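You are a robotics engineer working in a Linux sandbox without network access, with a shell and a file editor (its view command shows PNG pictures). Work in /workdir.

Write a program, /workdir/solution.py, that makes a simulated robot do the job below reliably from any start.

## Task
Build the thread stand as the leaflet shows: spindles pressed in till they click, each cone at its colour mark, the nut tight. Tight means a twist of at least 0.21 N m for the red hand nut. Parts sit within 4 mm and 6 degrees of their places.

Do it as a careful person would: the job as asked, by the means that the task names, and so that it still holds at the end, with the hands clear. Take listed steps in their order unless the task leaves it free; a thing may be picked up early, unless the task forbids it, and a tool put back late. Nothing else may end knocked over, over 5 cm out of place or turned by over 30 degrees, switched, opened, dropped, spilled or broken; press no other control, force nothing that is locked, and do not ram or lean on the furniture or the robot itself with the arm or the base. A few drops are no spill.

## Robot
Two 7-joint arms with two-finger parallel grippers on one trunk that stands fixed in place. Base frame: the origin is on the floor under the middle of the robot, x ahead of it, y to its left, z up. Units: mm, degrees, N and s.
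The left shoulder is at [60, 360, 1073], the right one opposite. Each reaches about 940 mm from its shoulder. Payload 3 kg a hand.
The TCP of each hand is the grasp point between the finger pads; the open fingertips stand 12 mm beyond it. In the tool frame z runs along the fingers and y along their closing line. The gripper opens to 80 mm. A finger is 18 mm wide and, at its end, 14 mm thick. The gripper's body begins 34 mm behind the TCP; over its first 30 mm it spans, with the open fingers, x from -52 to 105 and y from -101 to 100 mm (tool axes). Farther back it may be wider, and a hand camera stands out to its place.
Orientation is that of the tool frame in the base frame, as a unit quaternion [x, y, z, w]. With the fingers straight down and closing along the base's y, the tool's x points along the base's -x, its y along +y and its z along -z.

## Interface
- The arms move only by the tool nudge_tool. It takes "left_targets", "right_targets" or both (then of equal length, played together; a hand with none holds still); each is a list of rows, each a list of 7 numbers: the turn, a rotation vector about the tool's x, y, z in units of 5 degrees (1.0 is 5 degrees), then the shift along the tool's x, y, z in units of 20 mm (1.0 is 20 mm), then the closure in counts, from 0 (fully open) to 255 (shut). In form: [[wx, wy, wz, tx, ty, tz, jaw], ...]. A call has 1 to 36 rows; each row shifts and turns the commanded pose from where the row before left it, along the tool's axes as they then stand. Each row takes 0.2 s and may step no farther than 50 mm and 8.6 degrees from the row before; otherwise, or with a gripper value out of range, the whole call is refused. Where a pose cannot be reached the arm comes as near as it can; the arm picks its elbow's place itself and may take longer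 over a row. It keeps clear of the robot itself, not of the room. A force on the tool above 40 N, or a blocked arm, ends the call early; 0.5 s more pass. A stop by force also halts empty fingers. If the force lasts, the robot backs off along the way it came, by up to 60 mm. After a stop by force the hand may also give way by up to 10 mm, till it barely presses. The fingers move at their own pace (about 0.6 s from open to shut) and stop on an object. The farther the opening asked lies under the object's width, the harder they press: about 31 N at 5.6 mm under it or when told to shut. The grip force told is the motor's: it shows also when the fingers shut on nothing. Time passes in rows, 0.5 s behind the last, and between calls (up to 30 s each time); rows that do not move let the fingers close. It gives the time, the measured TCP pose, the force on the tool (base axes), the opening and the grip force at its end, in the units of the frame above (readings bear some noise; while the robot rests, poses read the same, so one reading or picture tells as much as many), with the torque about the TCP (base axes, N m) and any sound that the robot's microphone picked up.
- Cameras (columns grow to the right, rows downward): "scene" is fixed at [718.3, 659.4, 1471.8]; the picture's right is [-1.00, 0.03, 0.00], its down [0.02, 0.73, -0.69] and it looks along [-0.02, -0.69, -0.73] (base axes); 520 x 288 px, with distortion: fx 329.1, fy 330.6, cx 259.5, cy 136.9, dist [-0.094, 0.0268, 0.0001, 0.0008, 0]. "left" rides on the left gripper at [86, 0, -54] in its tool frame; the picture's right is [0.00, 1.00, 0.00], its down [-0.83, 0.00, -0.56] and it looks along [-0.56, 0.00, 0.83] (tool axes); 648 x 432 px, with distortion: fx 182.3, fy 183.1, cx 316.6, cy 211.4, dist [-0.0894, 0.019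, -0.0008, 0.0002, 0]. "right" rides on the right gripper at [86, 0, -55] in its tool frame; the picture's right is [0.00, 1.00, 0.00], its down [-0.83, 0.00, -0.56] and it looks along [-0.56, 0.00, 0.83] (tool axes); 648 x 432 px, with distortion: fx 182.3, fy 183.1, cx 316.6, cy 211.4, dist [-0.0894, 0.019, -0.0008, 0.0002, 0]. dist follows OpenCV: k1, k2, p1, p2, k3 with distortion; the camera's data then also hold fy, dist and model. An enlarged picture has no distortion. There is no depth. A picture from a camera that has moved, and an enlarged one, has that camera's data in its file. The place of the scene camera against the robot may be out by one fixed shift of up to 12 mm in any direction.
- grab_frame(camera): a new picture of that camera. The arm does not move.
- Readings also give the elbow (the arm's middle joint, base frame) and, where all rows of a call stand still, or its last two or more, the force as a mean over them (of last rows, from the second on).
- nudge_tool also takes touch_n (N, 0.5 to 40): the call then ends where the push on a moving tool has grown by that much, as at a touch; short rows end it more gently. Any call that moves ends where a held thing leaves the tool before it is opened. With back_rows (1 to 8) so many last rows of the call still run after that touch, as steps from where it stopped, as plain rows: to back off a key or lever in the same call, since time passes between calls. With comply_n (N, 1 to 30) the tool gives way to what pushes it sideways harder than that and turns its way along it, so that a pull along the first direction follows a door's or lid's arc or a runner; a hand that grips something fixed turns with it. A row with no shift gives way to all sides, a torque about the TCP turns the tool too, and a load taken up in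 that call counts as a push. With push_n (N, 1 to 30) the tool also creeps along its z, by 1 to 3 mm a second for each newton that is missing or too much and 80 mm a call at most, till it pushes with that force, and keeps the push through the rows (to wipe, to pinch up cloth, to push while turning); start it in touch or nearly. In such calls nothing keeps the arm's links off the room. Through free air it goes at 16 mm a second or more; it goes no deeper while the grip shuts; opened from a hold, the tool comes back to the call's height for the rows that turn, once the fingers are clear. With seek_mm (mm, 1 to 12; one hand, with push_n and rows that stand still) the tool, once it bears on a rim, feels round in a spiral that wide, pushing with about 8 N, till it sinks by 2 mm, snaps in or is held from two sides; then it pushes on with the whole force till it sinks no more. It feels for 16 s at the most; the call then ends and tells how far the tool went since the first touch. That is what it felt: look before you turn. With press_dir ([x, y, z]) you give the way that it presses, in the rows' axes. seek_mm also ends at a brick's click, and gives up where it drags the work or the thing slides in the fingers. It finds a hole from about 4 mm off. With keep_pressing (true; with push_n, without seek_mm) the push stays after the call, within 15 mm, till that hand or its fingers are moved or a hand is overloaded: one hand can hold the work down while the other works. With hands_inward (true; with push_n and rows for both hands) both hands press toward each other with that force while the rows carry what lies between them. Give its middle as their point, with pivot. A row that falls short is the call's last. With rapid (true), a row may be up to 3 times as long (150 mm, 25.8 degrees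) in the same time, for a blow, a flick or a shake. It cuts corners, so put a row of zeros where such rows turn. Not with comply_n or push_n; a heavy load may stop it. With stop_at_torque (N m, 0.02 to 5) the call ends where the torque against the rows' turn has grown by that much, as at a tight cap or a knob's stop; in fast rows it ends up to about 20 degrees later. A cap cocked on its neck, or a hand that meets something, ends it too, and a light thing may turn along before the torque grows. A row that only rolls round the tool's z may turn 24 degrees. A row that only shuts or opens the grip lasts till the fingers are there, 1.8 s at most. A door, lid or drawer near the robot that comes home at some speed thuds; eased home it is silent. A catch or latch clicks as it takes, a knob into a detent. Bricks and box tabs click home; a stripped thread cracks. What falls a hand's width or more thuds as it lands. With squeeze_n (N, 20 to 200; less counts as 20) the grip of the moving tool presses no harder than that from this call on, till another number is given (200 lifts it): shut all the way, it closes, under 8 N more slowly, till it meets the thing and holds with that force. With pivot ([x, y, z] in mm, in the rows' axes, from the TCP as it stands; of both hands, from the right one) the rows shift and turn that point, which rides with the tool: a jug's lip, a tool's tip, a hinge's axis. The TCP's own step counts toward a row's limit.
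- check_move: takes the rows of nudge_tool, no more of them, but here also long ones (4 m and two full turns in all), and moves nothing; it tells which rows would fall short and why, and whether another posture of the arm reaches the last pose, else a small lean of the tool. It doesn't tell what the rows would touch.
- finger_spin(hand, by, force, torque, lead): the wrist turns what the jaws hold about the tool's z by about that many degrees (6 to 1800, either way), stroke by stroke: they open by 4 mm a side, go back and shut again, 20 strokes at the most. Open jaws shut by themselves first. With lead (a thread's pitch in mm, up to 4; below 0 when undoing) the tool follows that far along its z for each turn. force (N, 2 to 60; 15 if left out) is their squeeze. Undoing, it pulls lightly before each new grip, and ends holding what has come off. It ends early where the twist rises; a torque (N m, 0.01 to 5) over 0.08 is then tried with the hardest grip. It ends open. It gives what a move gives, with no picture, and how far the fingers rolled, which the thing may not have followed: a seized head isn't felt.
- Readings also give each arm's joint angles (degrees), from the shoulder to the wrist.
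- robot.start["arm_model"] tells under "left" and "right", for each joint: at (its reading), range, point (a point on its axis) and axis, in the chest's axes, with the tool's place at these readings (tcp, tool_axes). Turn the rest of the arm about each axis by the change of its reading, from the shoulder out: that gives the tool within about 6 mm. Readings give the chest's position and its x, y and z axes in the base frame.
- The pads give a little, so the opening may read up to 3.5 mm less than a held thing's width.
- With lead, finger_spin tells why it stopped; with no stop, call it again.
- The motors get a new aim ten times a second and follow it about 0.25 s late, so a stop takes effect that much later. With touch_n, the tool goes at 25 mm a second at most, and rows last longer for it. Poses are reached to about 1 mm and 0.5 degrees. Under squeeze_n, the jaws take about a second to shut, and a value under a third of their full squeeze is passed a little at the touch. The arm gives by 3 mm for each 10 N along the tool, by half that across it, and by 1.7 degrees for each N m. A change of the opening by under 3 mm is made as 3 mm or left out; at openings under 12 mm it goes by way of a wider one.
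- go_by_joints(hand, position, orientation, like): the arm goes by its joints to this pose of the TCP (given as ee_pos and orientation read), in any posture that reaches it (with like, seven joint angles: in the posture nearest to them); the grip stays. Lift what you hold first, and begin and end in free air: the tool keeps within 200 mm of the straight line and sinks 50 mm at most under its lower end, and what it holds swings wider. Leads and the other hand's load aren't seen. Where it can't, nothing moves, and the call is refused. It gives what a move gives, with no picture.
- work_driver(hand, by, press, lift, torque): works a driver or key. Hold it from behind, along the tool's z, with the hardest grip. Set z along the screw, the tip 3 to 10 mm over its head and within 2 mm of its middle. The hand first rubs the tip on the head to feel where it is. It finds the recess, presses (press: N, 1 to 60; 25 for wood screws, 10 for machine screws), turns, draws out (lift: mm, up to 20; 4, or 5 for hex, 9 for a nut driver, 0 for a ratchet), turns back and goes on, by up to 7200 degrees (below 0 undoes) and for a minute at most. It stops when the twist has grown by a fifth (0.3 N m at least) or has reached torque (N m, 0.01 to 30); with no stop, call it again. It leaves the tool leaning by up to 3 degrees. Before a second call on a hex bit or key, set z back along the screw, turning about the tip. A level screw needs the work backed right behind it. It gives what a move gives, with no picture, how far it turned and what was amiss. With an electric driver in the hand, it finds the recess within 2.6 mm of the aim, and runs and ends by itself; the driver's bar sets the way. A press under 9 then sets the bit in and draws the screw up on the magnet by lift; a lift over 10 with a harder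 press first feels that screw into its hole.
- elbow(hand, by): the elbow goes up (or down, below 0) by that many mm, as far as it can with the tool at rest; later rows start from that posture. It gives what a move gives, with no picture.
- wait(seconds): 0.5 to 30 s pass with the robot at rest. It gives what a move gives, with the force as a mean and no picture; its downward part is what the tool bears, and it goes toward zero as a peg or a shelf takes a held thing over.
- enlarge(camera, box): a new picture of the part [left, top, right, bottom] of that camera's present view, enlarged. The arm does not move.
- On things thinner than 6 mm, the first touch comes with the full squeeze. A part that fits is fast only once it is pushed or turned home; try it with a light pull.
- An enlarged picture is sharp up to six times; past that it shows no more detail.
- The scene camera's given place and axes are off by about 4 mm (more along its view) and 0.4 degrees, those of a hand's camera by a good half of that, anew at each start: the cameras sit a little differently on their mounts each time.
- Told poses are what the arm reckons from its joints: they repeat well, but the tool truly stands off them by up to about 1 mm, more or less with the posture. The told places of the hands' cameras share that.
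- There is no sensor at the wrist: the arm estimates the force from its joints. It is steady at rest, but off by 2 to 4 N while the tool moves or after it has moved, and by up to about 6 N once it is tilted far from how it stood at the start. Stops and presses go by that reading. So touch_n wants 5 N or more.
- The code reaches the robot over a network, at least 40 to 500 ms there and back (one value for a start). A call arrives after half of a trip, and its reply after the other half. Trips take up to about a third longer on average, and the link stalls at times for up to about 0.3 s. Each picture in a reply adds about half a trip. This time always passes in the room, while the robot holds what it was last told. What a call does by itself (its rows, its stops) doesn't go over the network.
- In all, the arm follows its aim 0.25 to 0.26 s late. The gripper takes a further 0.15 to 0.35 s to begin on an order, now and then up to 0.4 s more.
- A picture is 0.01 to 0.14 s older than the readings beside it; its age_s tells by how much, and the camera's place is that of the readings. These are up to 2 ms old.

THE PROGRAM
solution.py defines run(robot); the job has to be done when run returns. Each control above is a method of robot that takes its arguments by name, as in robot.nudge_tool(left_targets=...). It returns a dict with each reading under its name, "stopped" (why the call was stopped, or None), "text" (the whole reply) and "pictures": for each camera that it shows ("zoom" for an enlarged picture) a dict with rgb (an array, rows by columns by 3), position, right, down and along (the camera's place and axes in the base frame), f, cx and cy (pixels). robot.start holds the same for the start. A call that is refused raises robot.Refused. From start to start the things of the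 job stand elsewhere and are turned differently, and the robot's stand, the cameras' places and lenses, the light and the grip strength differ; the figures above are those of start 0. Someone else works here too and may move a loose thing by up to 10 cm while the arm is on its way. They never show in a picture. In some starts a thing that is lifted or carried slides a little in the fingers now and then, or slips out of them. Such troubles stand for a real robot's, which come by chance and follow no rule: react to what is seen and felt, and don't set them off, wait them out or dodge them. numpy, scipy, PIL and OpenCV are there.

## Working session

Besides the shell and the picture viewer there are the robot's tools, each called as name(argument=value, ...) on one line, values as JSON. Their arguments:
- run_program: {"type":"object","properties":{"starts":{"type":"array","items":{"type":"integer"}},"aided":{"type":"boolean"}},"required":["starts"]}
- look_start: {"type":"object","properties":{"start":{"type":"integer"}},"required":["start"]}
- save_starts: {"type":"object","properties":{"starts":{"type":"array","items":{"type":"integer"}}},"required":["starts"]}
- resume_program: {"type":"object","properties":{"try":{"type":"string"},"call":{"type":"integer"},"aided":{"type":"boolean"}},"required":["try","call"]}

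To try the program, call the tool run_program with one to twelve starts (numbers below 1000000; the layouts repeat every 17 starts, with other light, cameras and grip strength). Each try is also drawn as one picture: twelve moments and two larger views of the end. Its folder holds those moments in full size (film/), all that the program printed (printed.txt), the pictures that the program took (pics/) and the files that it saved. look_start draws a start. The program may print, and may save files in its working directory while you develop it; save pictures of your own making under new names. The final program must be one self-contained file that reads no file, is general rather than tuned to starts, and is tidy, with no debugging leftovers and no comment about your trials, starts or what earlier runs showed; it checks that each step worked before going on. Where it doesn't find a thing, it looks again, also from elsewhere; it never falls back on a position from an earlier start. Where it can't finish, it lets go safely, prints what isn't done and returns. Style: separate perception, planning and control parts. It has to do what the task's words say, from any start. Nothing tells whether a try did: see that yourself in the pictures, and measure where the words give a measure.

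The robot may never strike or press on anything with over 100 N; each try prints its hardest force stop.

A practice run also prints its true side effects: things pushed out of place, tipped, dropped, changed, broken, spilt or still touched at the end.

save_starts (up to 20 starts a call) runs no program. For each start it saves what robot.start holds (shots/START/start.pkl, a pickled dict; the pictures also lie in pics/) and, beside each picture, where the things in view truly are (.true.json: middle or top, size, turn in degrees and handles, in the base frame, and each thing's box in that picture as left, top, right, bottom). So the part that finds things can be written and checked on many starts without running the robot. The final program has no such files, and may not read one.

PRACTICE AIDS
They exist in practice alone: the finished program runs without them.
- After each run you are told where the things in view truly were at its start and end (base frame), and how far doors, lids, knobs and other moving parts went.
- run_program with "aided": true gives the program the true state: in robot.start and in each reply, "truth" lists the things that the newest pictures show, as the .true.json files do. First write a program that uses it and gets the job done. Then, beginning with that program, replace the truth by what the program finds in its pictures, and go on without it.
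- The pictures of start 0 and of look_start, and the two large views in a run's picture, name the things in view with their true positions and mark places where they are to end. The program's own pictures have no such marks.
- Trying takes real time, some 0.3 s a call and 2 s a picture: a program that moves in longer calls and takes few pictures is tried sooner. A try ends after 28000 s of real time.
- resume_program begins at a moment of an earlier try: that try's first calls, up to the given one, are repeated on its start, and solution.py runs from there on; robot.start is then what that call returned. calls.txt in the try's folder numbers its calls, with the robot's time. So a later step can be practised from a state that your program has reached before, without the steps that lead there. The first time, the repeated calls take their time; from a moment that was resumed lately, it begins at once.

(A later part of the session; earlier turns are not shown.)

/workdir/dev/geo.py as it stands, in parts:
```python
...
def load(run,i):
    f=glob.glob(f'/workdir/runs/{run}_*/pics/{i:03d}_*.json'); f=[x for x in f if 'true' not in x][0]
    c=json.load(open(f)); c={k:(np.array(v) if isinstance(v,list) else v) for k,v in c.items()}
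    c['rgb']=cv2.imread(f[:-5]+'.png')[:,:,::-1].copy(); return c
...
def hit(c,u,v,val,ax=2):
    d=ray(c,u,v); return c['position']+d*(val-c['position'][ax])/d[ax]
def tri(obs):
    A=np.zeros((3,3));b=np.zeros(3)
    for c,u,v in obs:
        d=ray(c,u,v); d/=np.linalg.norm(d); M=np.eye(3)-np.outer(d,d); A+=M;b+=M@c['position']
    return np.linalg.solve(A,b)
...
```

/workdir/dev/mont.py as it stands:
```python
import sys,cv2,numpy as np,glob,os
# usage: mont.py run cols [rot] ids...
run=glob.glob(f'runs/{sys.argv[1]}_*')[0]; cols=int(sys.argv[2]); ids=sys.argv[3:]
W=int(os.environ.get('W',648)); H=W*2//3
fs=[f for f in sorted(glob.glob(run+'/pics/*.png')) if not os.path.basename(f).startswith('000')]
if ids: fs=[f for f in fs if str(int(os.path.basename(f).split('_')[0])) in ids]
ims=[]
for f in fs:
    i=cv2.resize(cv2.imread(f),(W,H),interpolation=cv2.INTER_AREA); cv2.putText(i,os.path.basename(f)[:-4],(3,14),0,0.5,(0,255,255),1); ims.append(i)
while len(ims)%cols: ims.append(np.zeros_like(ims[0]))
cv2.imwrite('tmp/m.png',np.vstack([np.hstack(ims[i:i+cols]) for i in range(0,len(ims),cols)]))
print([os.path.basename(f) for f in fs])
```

run_program(starts=[0], aided=true)

```text
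start 0: the program ran to its end; ended at 42 s after 36 calls; force stops 0; side effects: none; picture: runs/005_start0/film.png
truly, at the start (base frame, mm): stand base middle [803.0, 13.0, 762.0], turned -90.0 degrees; black cone plate middle [626.0, -218.0, 745.0], turned -85.0 degrees; cone holder middle [660.0, 133.0, 757.0], turned -86.0 degrees; red thread cone middle [603.0, 299.0, 794.0], turned -64.0 degrees; black cone plate middle [636.0, -297.0, 745.0], turned -88.0 degrees; cone holder middle [709.0, 57.0, 757.0], turned -94.0 degrees; white thread cone middle [817.0, 243.0, 794.0], turned -86.0 degrees; black cone plate middle [732.0, -222.0, 745.0], turned -82.0 degrees; cone holder middle [663.0, -51.0, 757.0], turned -113.0 degrees; blue thread cone middle [832.0, 333.0, 794.0], turned -119.0 degrees; black cone plate middle [720.0, -304.0, 745.0], turned -96.0 degrees; cone holder middle [681.0, -120.0, 757.0], turned -111.0 degrees; yellow thread cone middle [684.0, 206.0, 794.0], turned -89.0 degrees; square mast middle [839.0, -237.0, 851.0], turned -98.0 degrees; thread guide bar middle [599.0, -5.0, 746.0], turned -97.0 degrees; spindle middle [833.0, -281.0, 795.0], turned -98.0 degrees
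truly, at the end (base frame, mm): stand base middle [803.0, 13.0, 762.0], turned -90.0 degrees; black cone plate middle [626.0, -218.0, 745.0], turned -85.0 degrees; cone holder middle [660.0, 133.0, 757.0], turned -86.0 degrees; red thread cone middle [603.0, 299.0, 794.0], turned -64.0 degrees; black cone plate middle [636.0, -297.0, 745.0], turned -88.0 degrees; cone holder middle [709.0, 57.0, 757.0], turned -94.0 degrees; white thread cone middle [817.0, 243.0, 794.0], turned -86.0 degrees; black cone plate middle [732.0, -222.0, 745.0], turned -82.0 degrees; cone holder middle [663.0, -51.0, 757.0], turned -113.0 degrees; blue thread cone middle [832.0, 333.0, 794.0], turned -119.0 degrees; black cone plate middle [720.0, -304.0, 745.0], turned -96.0 degrees; cone holder middle [681.0, -120.0, 757.0], turned -111.0 degrees; yellow thread cone middle [684.0, 206.0, 794.0], turned -89.0 degrees; square mast middle [839.0, -237.0, 851.0], turned -98.0 degrees; thread guide bar middle [599.0, -5.0, 746.0], turned -97.0 degrees; spindle middle [833.0, -281.0, 795.0], turned -98.0 degrees
right go [ 560 -330 1020] -> [ 560.1 -329.3 1020.3] angerr 0.2 None [] 3.0
right go [ 560 -330 1020] -> [ 560.2 -330.8 1020.4] angerr 0.31 None [] 5.8
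right go [ 680 -420  900] -> [ 678.8 -421.2  899.9] angerr 0.27 None [] 7.6
[-11.7, 21.4, 7.8, 130.8, 12.8, -1.8, -198.1]
[ 678.8 -420.7  900.3] 80.1 0.1 [-1.6, -0.8, -1.5]
[ 679.6 -421.1  900.4] 40.0 0.0 [-0.5, -1.4, -0.7]
[ 679.6 -421.1  900.4] 0.0 24.7 [-0.5, -1.4, -0.8]
right go [ 760 -300  900] -> [ 759.6 -300.   899.3] angerr 0.42 None [] 16.0
right go [ 760 -240  990] -> [ 760.3 -238.6  990. ] angerr 0.34 None [] 18.0
right go [ 730 -240  930] -> [ 729.9 -241.2  930.7] angerr 0.19 None [] 21.5
right go [ 600 -330 1000] -> [ 600.3 -329.9  999.3] angerr 0.25 None [] 24.3
left go [ 600  250 1050] -> [ 600.2  250.8 1050. ] angerr 0.2 None [] 27.4
left go [ 600  250 1050] -> [ 600.2  250.1 1049.8] angerr 0.17 None [] 30.1
left go [760  13 900] -> [760.8  14.4 899.9] angerr 0.31 None [] 33.2
[24.3, 43.1, 2.6, 88.6, -35.4, 25.3, -124.8]
left go [620  13 860] -> [620.4  12.7 859.3] angerr 0.29 None [] 35.2
[33.5, 30.6, -3.0, 114.8, -42.1, 17.2, -110.1]
left go [550  -5 830] -> [549.9  -4.8 830.5] angerr 0.36 None [] 36.7
[35.7, 28.8, -0.5, 121.8, -41.6, 16.8, -105.7]
left go [600 100 920] -> [600.2  98.  919.8] angerr 0.47 None [] 39.3
left go [650 290 900] -> [649.9 290.  900.5] angerr 0.45 None [] 40.9
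[7.0, 18.6, -6.6, 133.0, -45.3, -2.4, -133.3]
[]
```

```bash
cd /workdir; python3 dev/mont.py 005 3 >/dev/null; python3 dev/mont.py 005 3 $(ls runs/005_start0/pics | grep zoom.png | cut -c1-3 | sed 's/^0*//')
```

```text
['006_zoom.png', '009_zoom.png', '011_zoom.png', '014_zoom.png', '015_zoom.png', '019_zoom.png', '022_zoom.png', '030_zoom.png', '034_zoom.png', '037_zoom.png', '042_zoom.png', '043_zoom.png']
```

View /workdir/tmp/m.png

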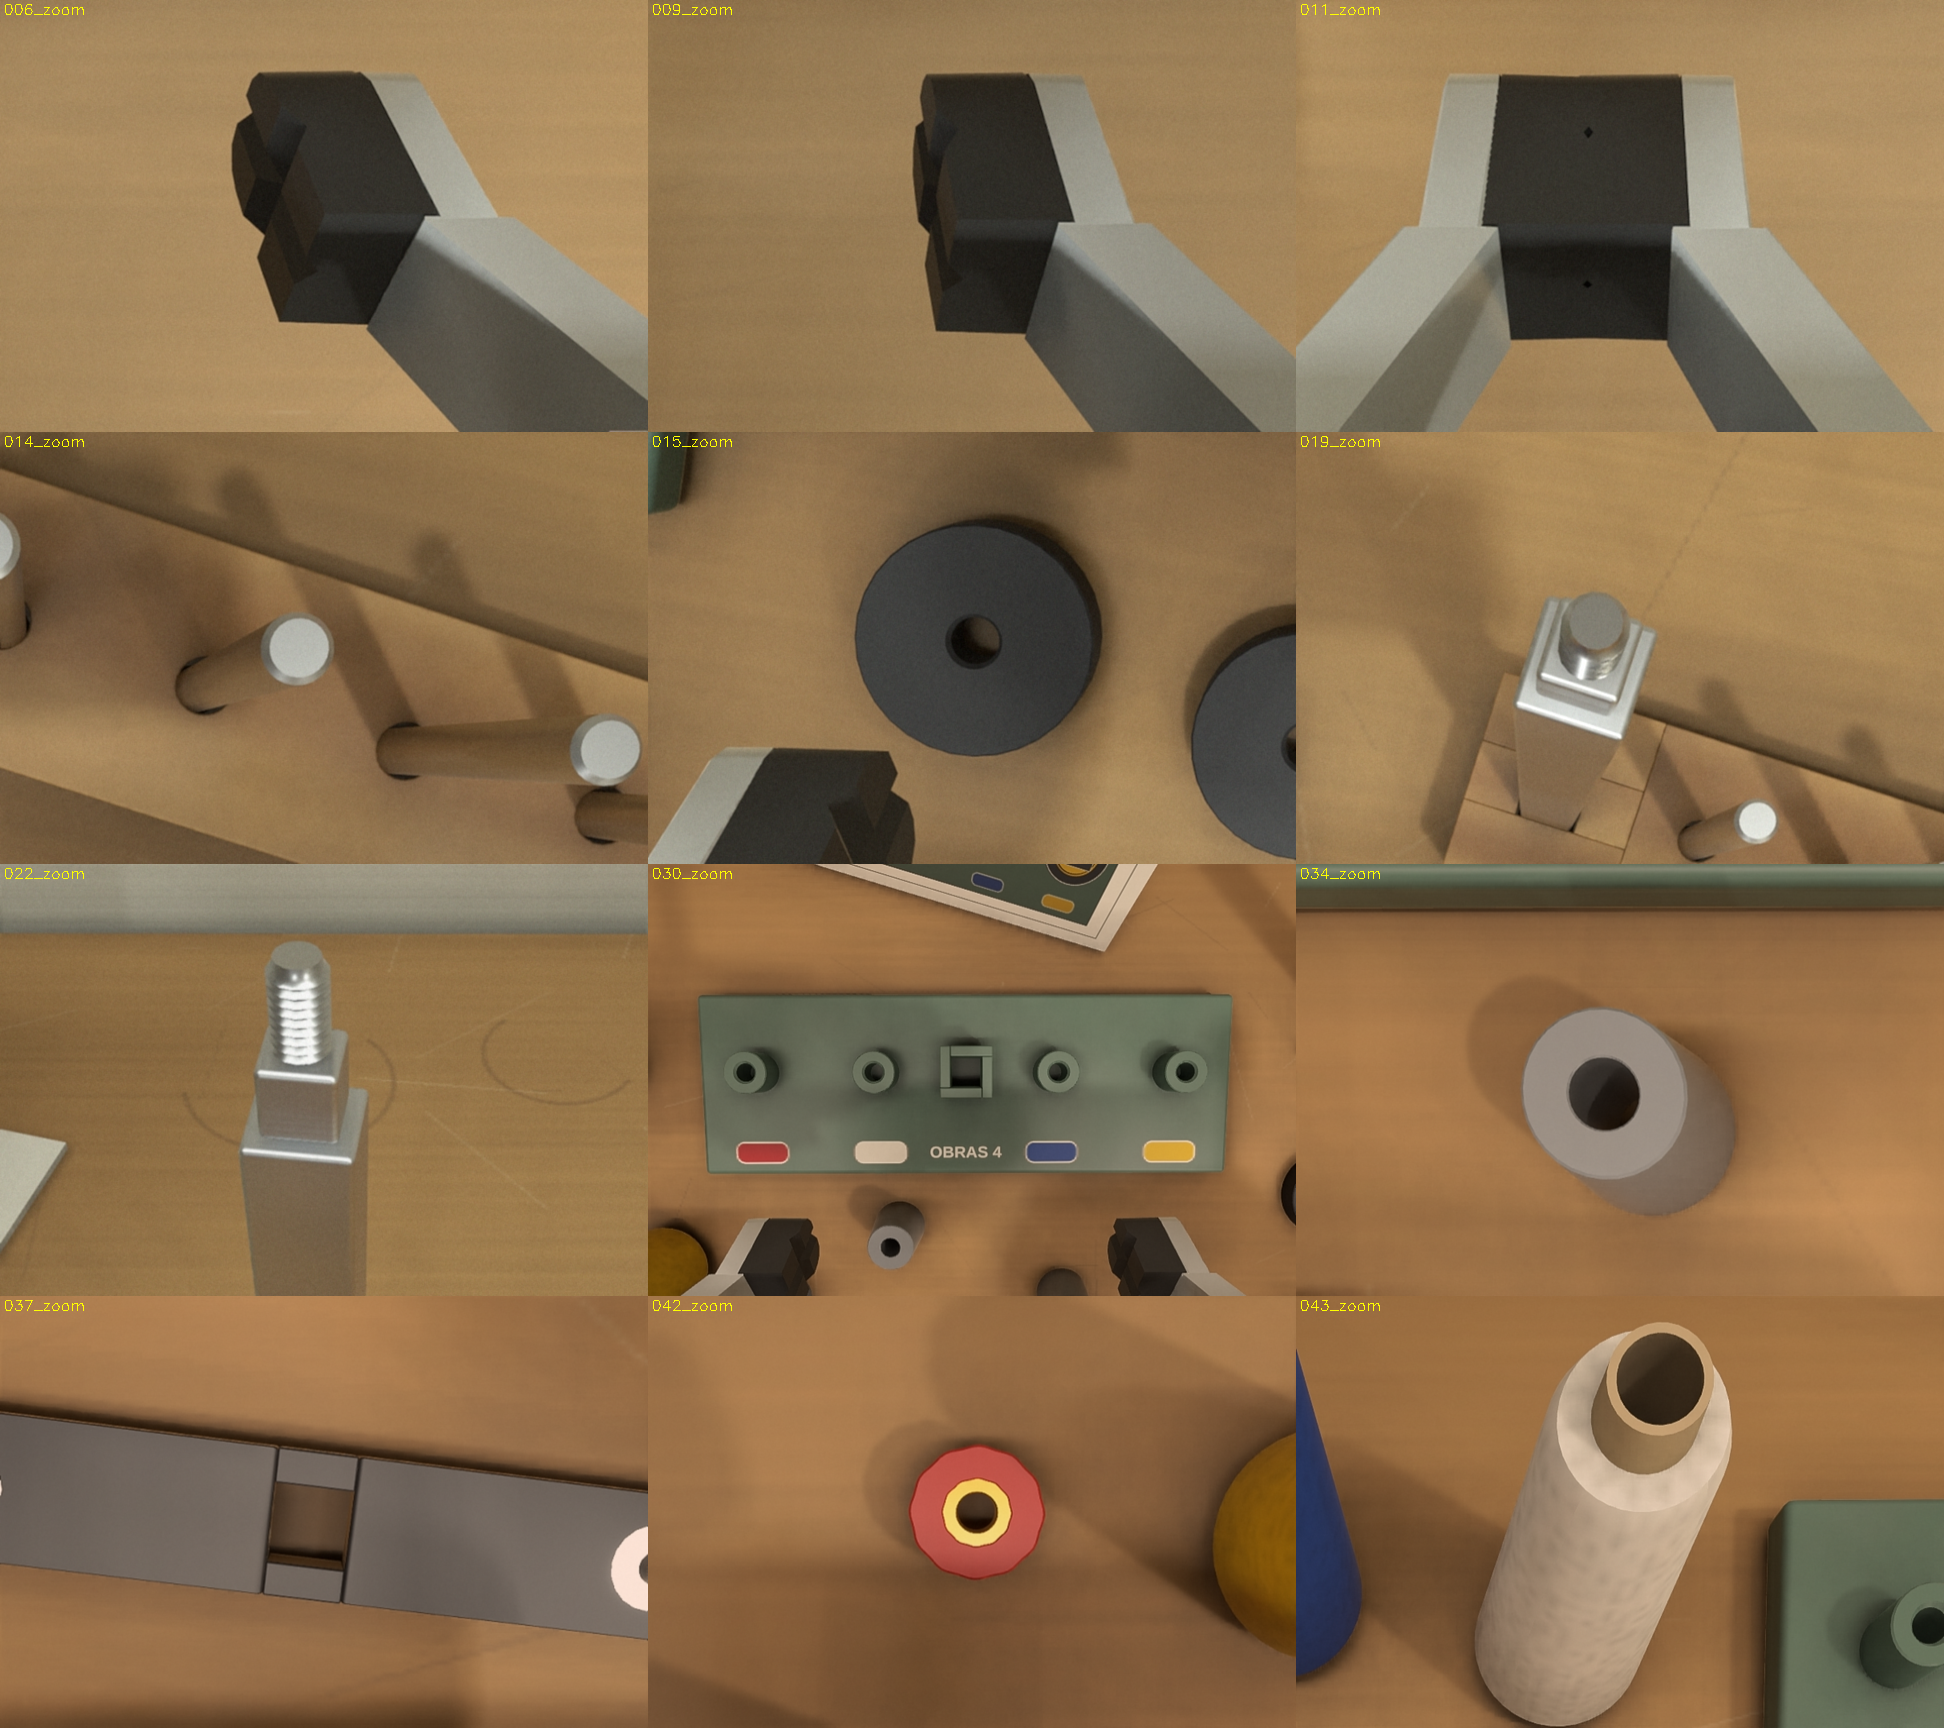

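```bash
cd /workdir; python3 - <<'E'
import sys; sys.path.insert(0,'dev')
from geo import *
np.set_printoptions(precision=1,suppress=True)
def P(i,col,row):
    c=load('005',i); s=c['rgb'].shape[0]/432; sx=c['rgb'].shape[1]/648
    return lambda u,v:(c,(u-648*col)*sx,(v-432*row)*s)
def H(o,z): return hit(*o,z)
def D(a,b,z): return np.linalg.norm(H(a,z)-H(b,z)).round(2)
b=P(30,1,2)
for z in (750,752,754,756): print(z,'len',D(b(699,996),b(1232,996),z),D(b(708,1171),b(1224,1171),z),'w',D(b(699,996),b(708,1171),z), (H(b(699,996),z)+H(b(1224,1171),z))/2)
print('marks',[H(b(u,1152),754) for u in (763,881,1052,1169)], D(b(737,1152),b(789,1152),754), D(b(763,1142),b(763,1163),754))
for z in (766,770,774): print(z,[H(b(u,1072),z) for u in (745,874,1058,1186)])
print('sq',[H(b(*p),784) for p in [(941,1047),(992,1097),(950,1057),(983,1088)]])
p=P(15,1,1); print('plate',D(p(855,638),p(1093,638),750),'hole',D(p(946,642),p(1002,642),750),D(p(950,642),p(999,642),750),H(p(974,641),750))
h=P(34,2,2); print('holder top',D(h(1522,1094),h(1687,1094),774),'hole',D(h(1568,1094),h(1640,1094),774),H(h(1604,1094),774))
r=P(37,0,3); print('bar hole',D(r(275,1482),r(353,1491),752),D(r(275,1482),r(268,1562),752),'w',D(r(278,1446),r(263,1593),752),H(r(310,1526),752))
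n=P(42,1,3); print('nut',D(n(909,1513),n(1046,1513),754),D(n(942,1513),n(1012,1513),754),D(n(956,1513),n(998,1513),754),H(n(977,1513),754))
s=P(14,0,1); print('spindle',D(s(262,648),s(334,648),845),D(s(269,648),s(329,648),845),H(s(299,648),845),H(s(607,748),845)); 
print('rack hole',[H(s(204,686),z) for z in (760,770,780)])
m=P(19,2,1); m2=P(22,0,2)
print('stud top',tri([m(1596,621),m2(298,957)]),'tenon corner',tri([m(1539,678),m2(256,1075)]),tri([m(1616,702),m2(336,1082)]),'shoulder',tri([m(1518,706),m2(241,1153)]),tri([m(1621,739),m2(355,1162)]))
print('stud dia',D(m(1574,621),m(1620,621),958),D(m(1562,625),m(1630,625),956))
c=P(43,2,3); print('tube',D(c(1607,1378),c(1714,1378),848),D(c(1617,1378),c(1704,1378),848),H(c(1660,1378),848)); print([ (z,H(c(1644,1422),z),D(c(1557,1422),c(1731,1430),z)) for z in (826,830,834,838)])
E
```

```text
750 len 321.11 321.79 w 108.22 [801.   16.2 750. ]
752 len 318.43 319.11 w 107.31 [801.1  16.2 752. ]
754 len 315.76 316.43 w 106.41 [801.1  16.2 754. ]
756 len 313.08 313.75 w 105.51 [801.2  16.2 756. ]
marks [array([759.5, 140.1, 754. ]), array([759.7,  68. , 754. ]), array([760. , -36.5, 754. ]), array([ 760.2, -107.9,  754. ])] 31.81 13.13
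766 [array([808.6, 142.3, 766. ]), array([808.7,  68.6, 766. ]), array([809. , -36.4, 766. ]), array([ 809.2, -109.4,  766. ])]
770 [array([808.5, 140.1, 770. ]), array([808.7,  67.7, 770. ]), array([809. , -35.5, 770. ]), array([ 809.1, -107.1,  770. ])]
774 [array([808.5, 137.8, 774. ]), array([808.7,  66.7, 774. ]), array([808.9, -34.5, 774. ]), array([ 809.1, -104.9,  774. ])]
sq [array([821.8,  29.2, 784. ]), array([795.5,   2.3, 784. ]), array([816.6,  24.5, 784. ]), array([800.3,   7.1, 784. ])]
plate 55.4 hole 13.04 11.41 [ 732.1 -219.8  750. ]
holder top 26.25 hole 11.45 [706.4  58.7 774. ]
bar hole 11.4 11.74 w 21.59 [596.9  -2.9 752. ]
nut 30.02 15.34 9.2 [690.2 288.5 754. ]
spindle 9.73 8.11 [ 826.8 -323.   845. ] [ 820.8 -367.   845. ]
rack hole [array([ 826.9, -323.8,  760. ]), array([ 826.1, -322.4,  770. ]), array([ 825.2, -320.9,  780. ])]
stud top [ 839.5 -234.   956.7] tenon corner [ 834.6 -228.3  944.1] [ 833.4 -238.4  944. ] shoulder [ 832.6 -225.7  933.5] [ 830.6 -240.7  933.6]
stud dia 5.15 7.74
tube 19.73 16.05 [812.8 245.7 848. ]
[(826, array([821.8, 242.1, 826. ]), np.float64(37.26)), (830, array([818.8, 243.2, 830. ]), np.float64(36.36)), (834, array([815.7, 244.4, 834. ]), np.float64(35.45)), (838, array([812.7, 245.6, 838. ]), np.float64(34.55))]
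```

```bash
cd /workdir; cat > dev/lib1.py <<'E'
import numpy as np, cv2, pickle
from scipy.spatial.transform import Rotation as Rot
np.set_printoptions(precision=1,suppress=True,linewidth=200)
def ori(yaw=0,lean=0):
    return Rot.from_euler('ZY',[yaw,-lean],degrees=True)*Rot.from_quat([1,0,0,0])
def path_rows(p0,R0,p,R,jaw,step=45,ang=8,n=None):
    p=np.array(p,float); rv=(R0.inv()*R).as_rotvec()
    n=n or int(max(1,np.ceil(np.linalg.norm(p-p0)/step),np.ceil(np.degrees(np.linalg.norm(rv))/ang)))
    out=[];Rc=R0
    for i in range(n):
        d=Rc.inv().apply((p-p0)/n)
        out.append([float(v) for v in (*(np.degrees(rv)/n/5),*(d/20),jaw)]); Rc=Rc*Rot.from_rotvec(rv/n)
    return out
class Arm:
    def __init__(s,robot,side):
        s.r=robot; s.side=side; s.upd(robot.start); s.jaw=0; s.sync()
    def sync(s): s.cp=s.p.copy(); s.cR=s.R
    def upd(s,o):
        s.o=o; s.p=np.array(o[s.side+'_ee_pos'],float); s.R=Rot.from_quat(o[s.side+'_orientation']); s.F=np.array(o[s.side+'_wrist_force']); s.T=np.array(o[s.side+'_torque']); s.gap=o[s.side+'_finger_gap']
    def extra(s):
        return [l for l in s.o['text'].split('\n') if not l.startswith(('left','right','chest','time'))]
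    def go(s,p=None,R=None,step=45,gap=None,still=2,**kw):
        if gap is not None: s.jaw=float(np.clip(255*(1-gap/80),0,255))
        R=s.cR if R is None else R; p=s.cp if p is None else np.array(p,float)
        rows=path_rows(s.cp,s.cR,p,R,s.jaw,step)+[[0,0,0,0,0,0,s.jaw]]*still
        o=s.r.nudge_tool(**{s.side+'_targets':rows},**kw); s.upd(o)
        print(s.side[0],p,'err',s.p-p,round(np.degrees((s.R.inv()*R).magnitude()),2),'F',s.F,'T',o[s.side+'_torque'],'gap',s.gap,o[s.side+'_grasp_force'],o['stopped'] or '',s.extra() or '',o['time'])
        s.cp,s.cR=p,R
        if o['stopped'] or np.linalg.norm(s.p-p)>3: s.sync()
        return o
E
cat dev/lib1.py > solution.py; cat >> solution.py <<'E'
def run(robot):
    L=Arm(robot,'left'); R=Arm(robot,'right'); data={}
    def snap(name,side,box=None):
        o=robot.enlarge(camera=side,box=box) if box else robot.grab_frame(camera=side)
        data[name]=dict(pic=o['pictures']['zoom' if box else side],pos=o[side+'_ee_pos'],quat=o[side+'_orientation'],gap=o[side+'_finger_gap'],truth=o.get('truth'))
    for A,sg in ((L,1),(R,-1)):
        A.go([580,sg*260,1040],ori(sg*10,0),still=0) if False else None
        A.go([580,sg*260,1040],ori(sg*90,0),still=0)
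        A.go([620,sg*230,1020],ori(0,30))
        snap(A.side+'_wide',A.side)
        snap(A.side+'_fing',A.side,[205,215,429,364])
        snap(A.side+'_z2',A.side,[150,50,484,272])
    R.go([760,-330,990],ori(0,30)); snap('rack_wide','right'); snap('rack_z2','right',[170,90,464,286])
    L.go([700,10,950],ori(0,30)); snap('mid_wide','left')
    data['truth']=robot.start.get('truth')
    pickle.dump(data,open('data.pkl','wb'))
E
```

```text
(no output)
```

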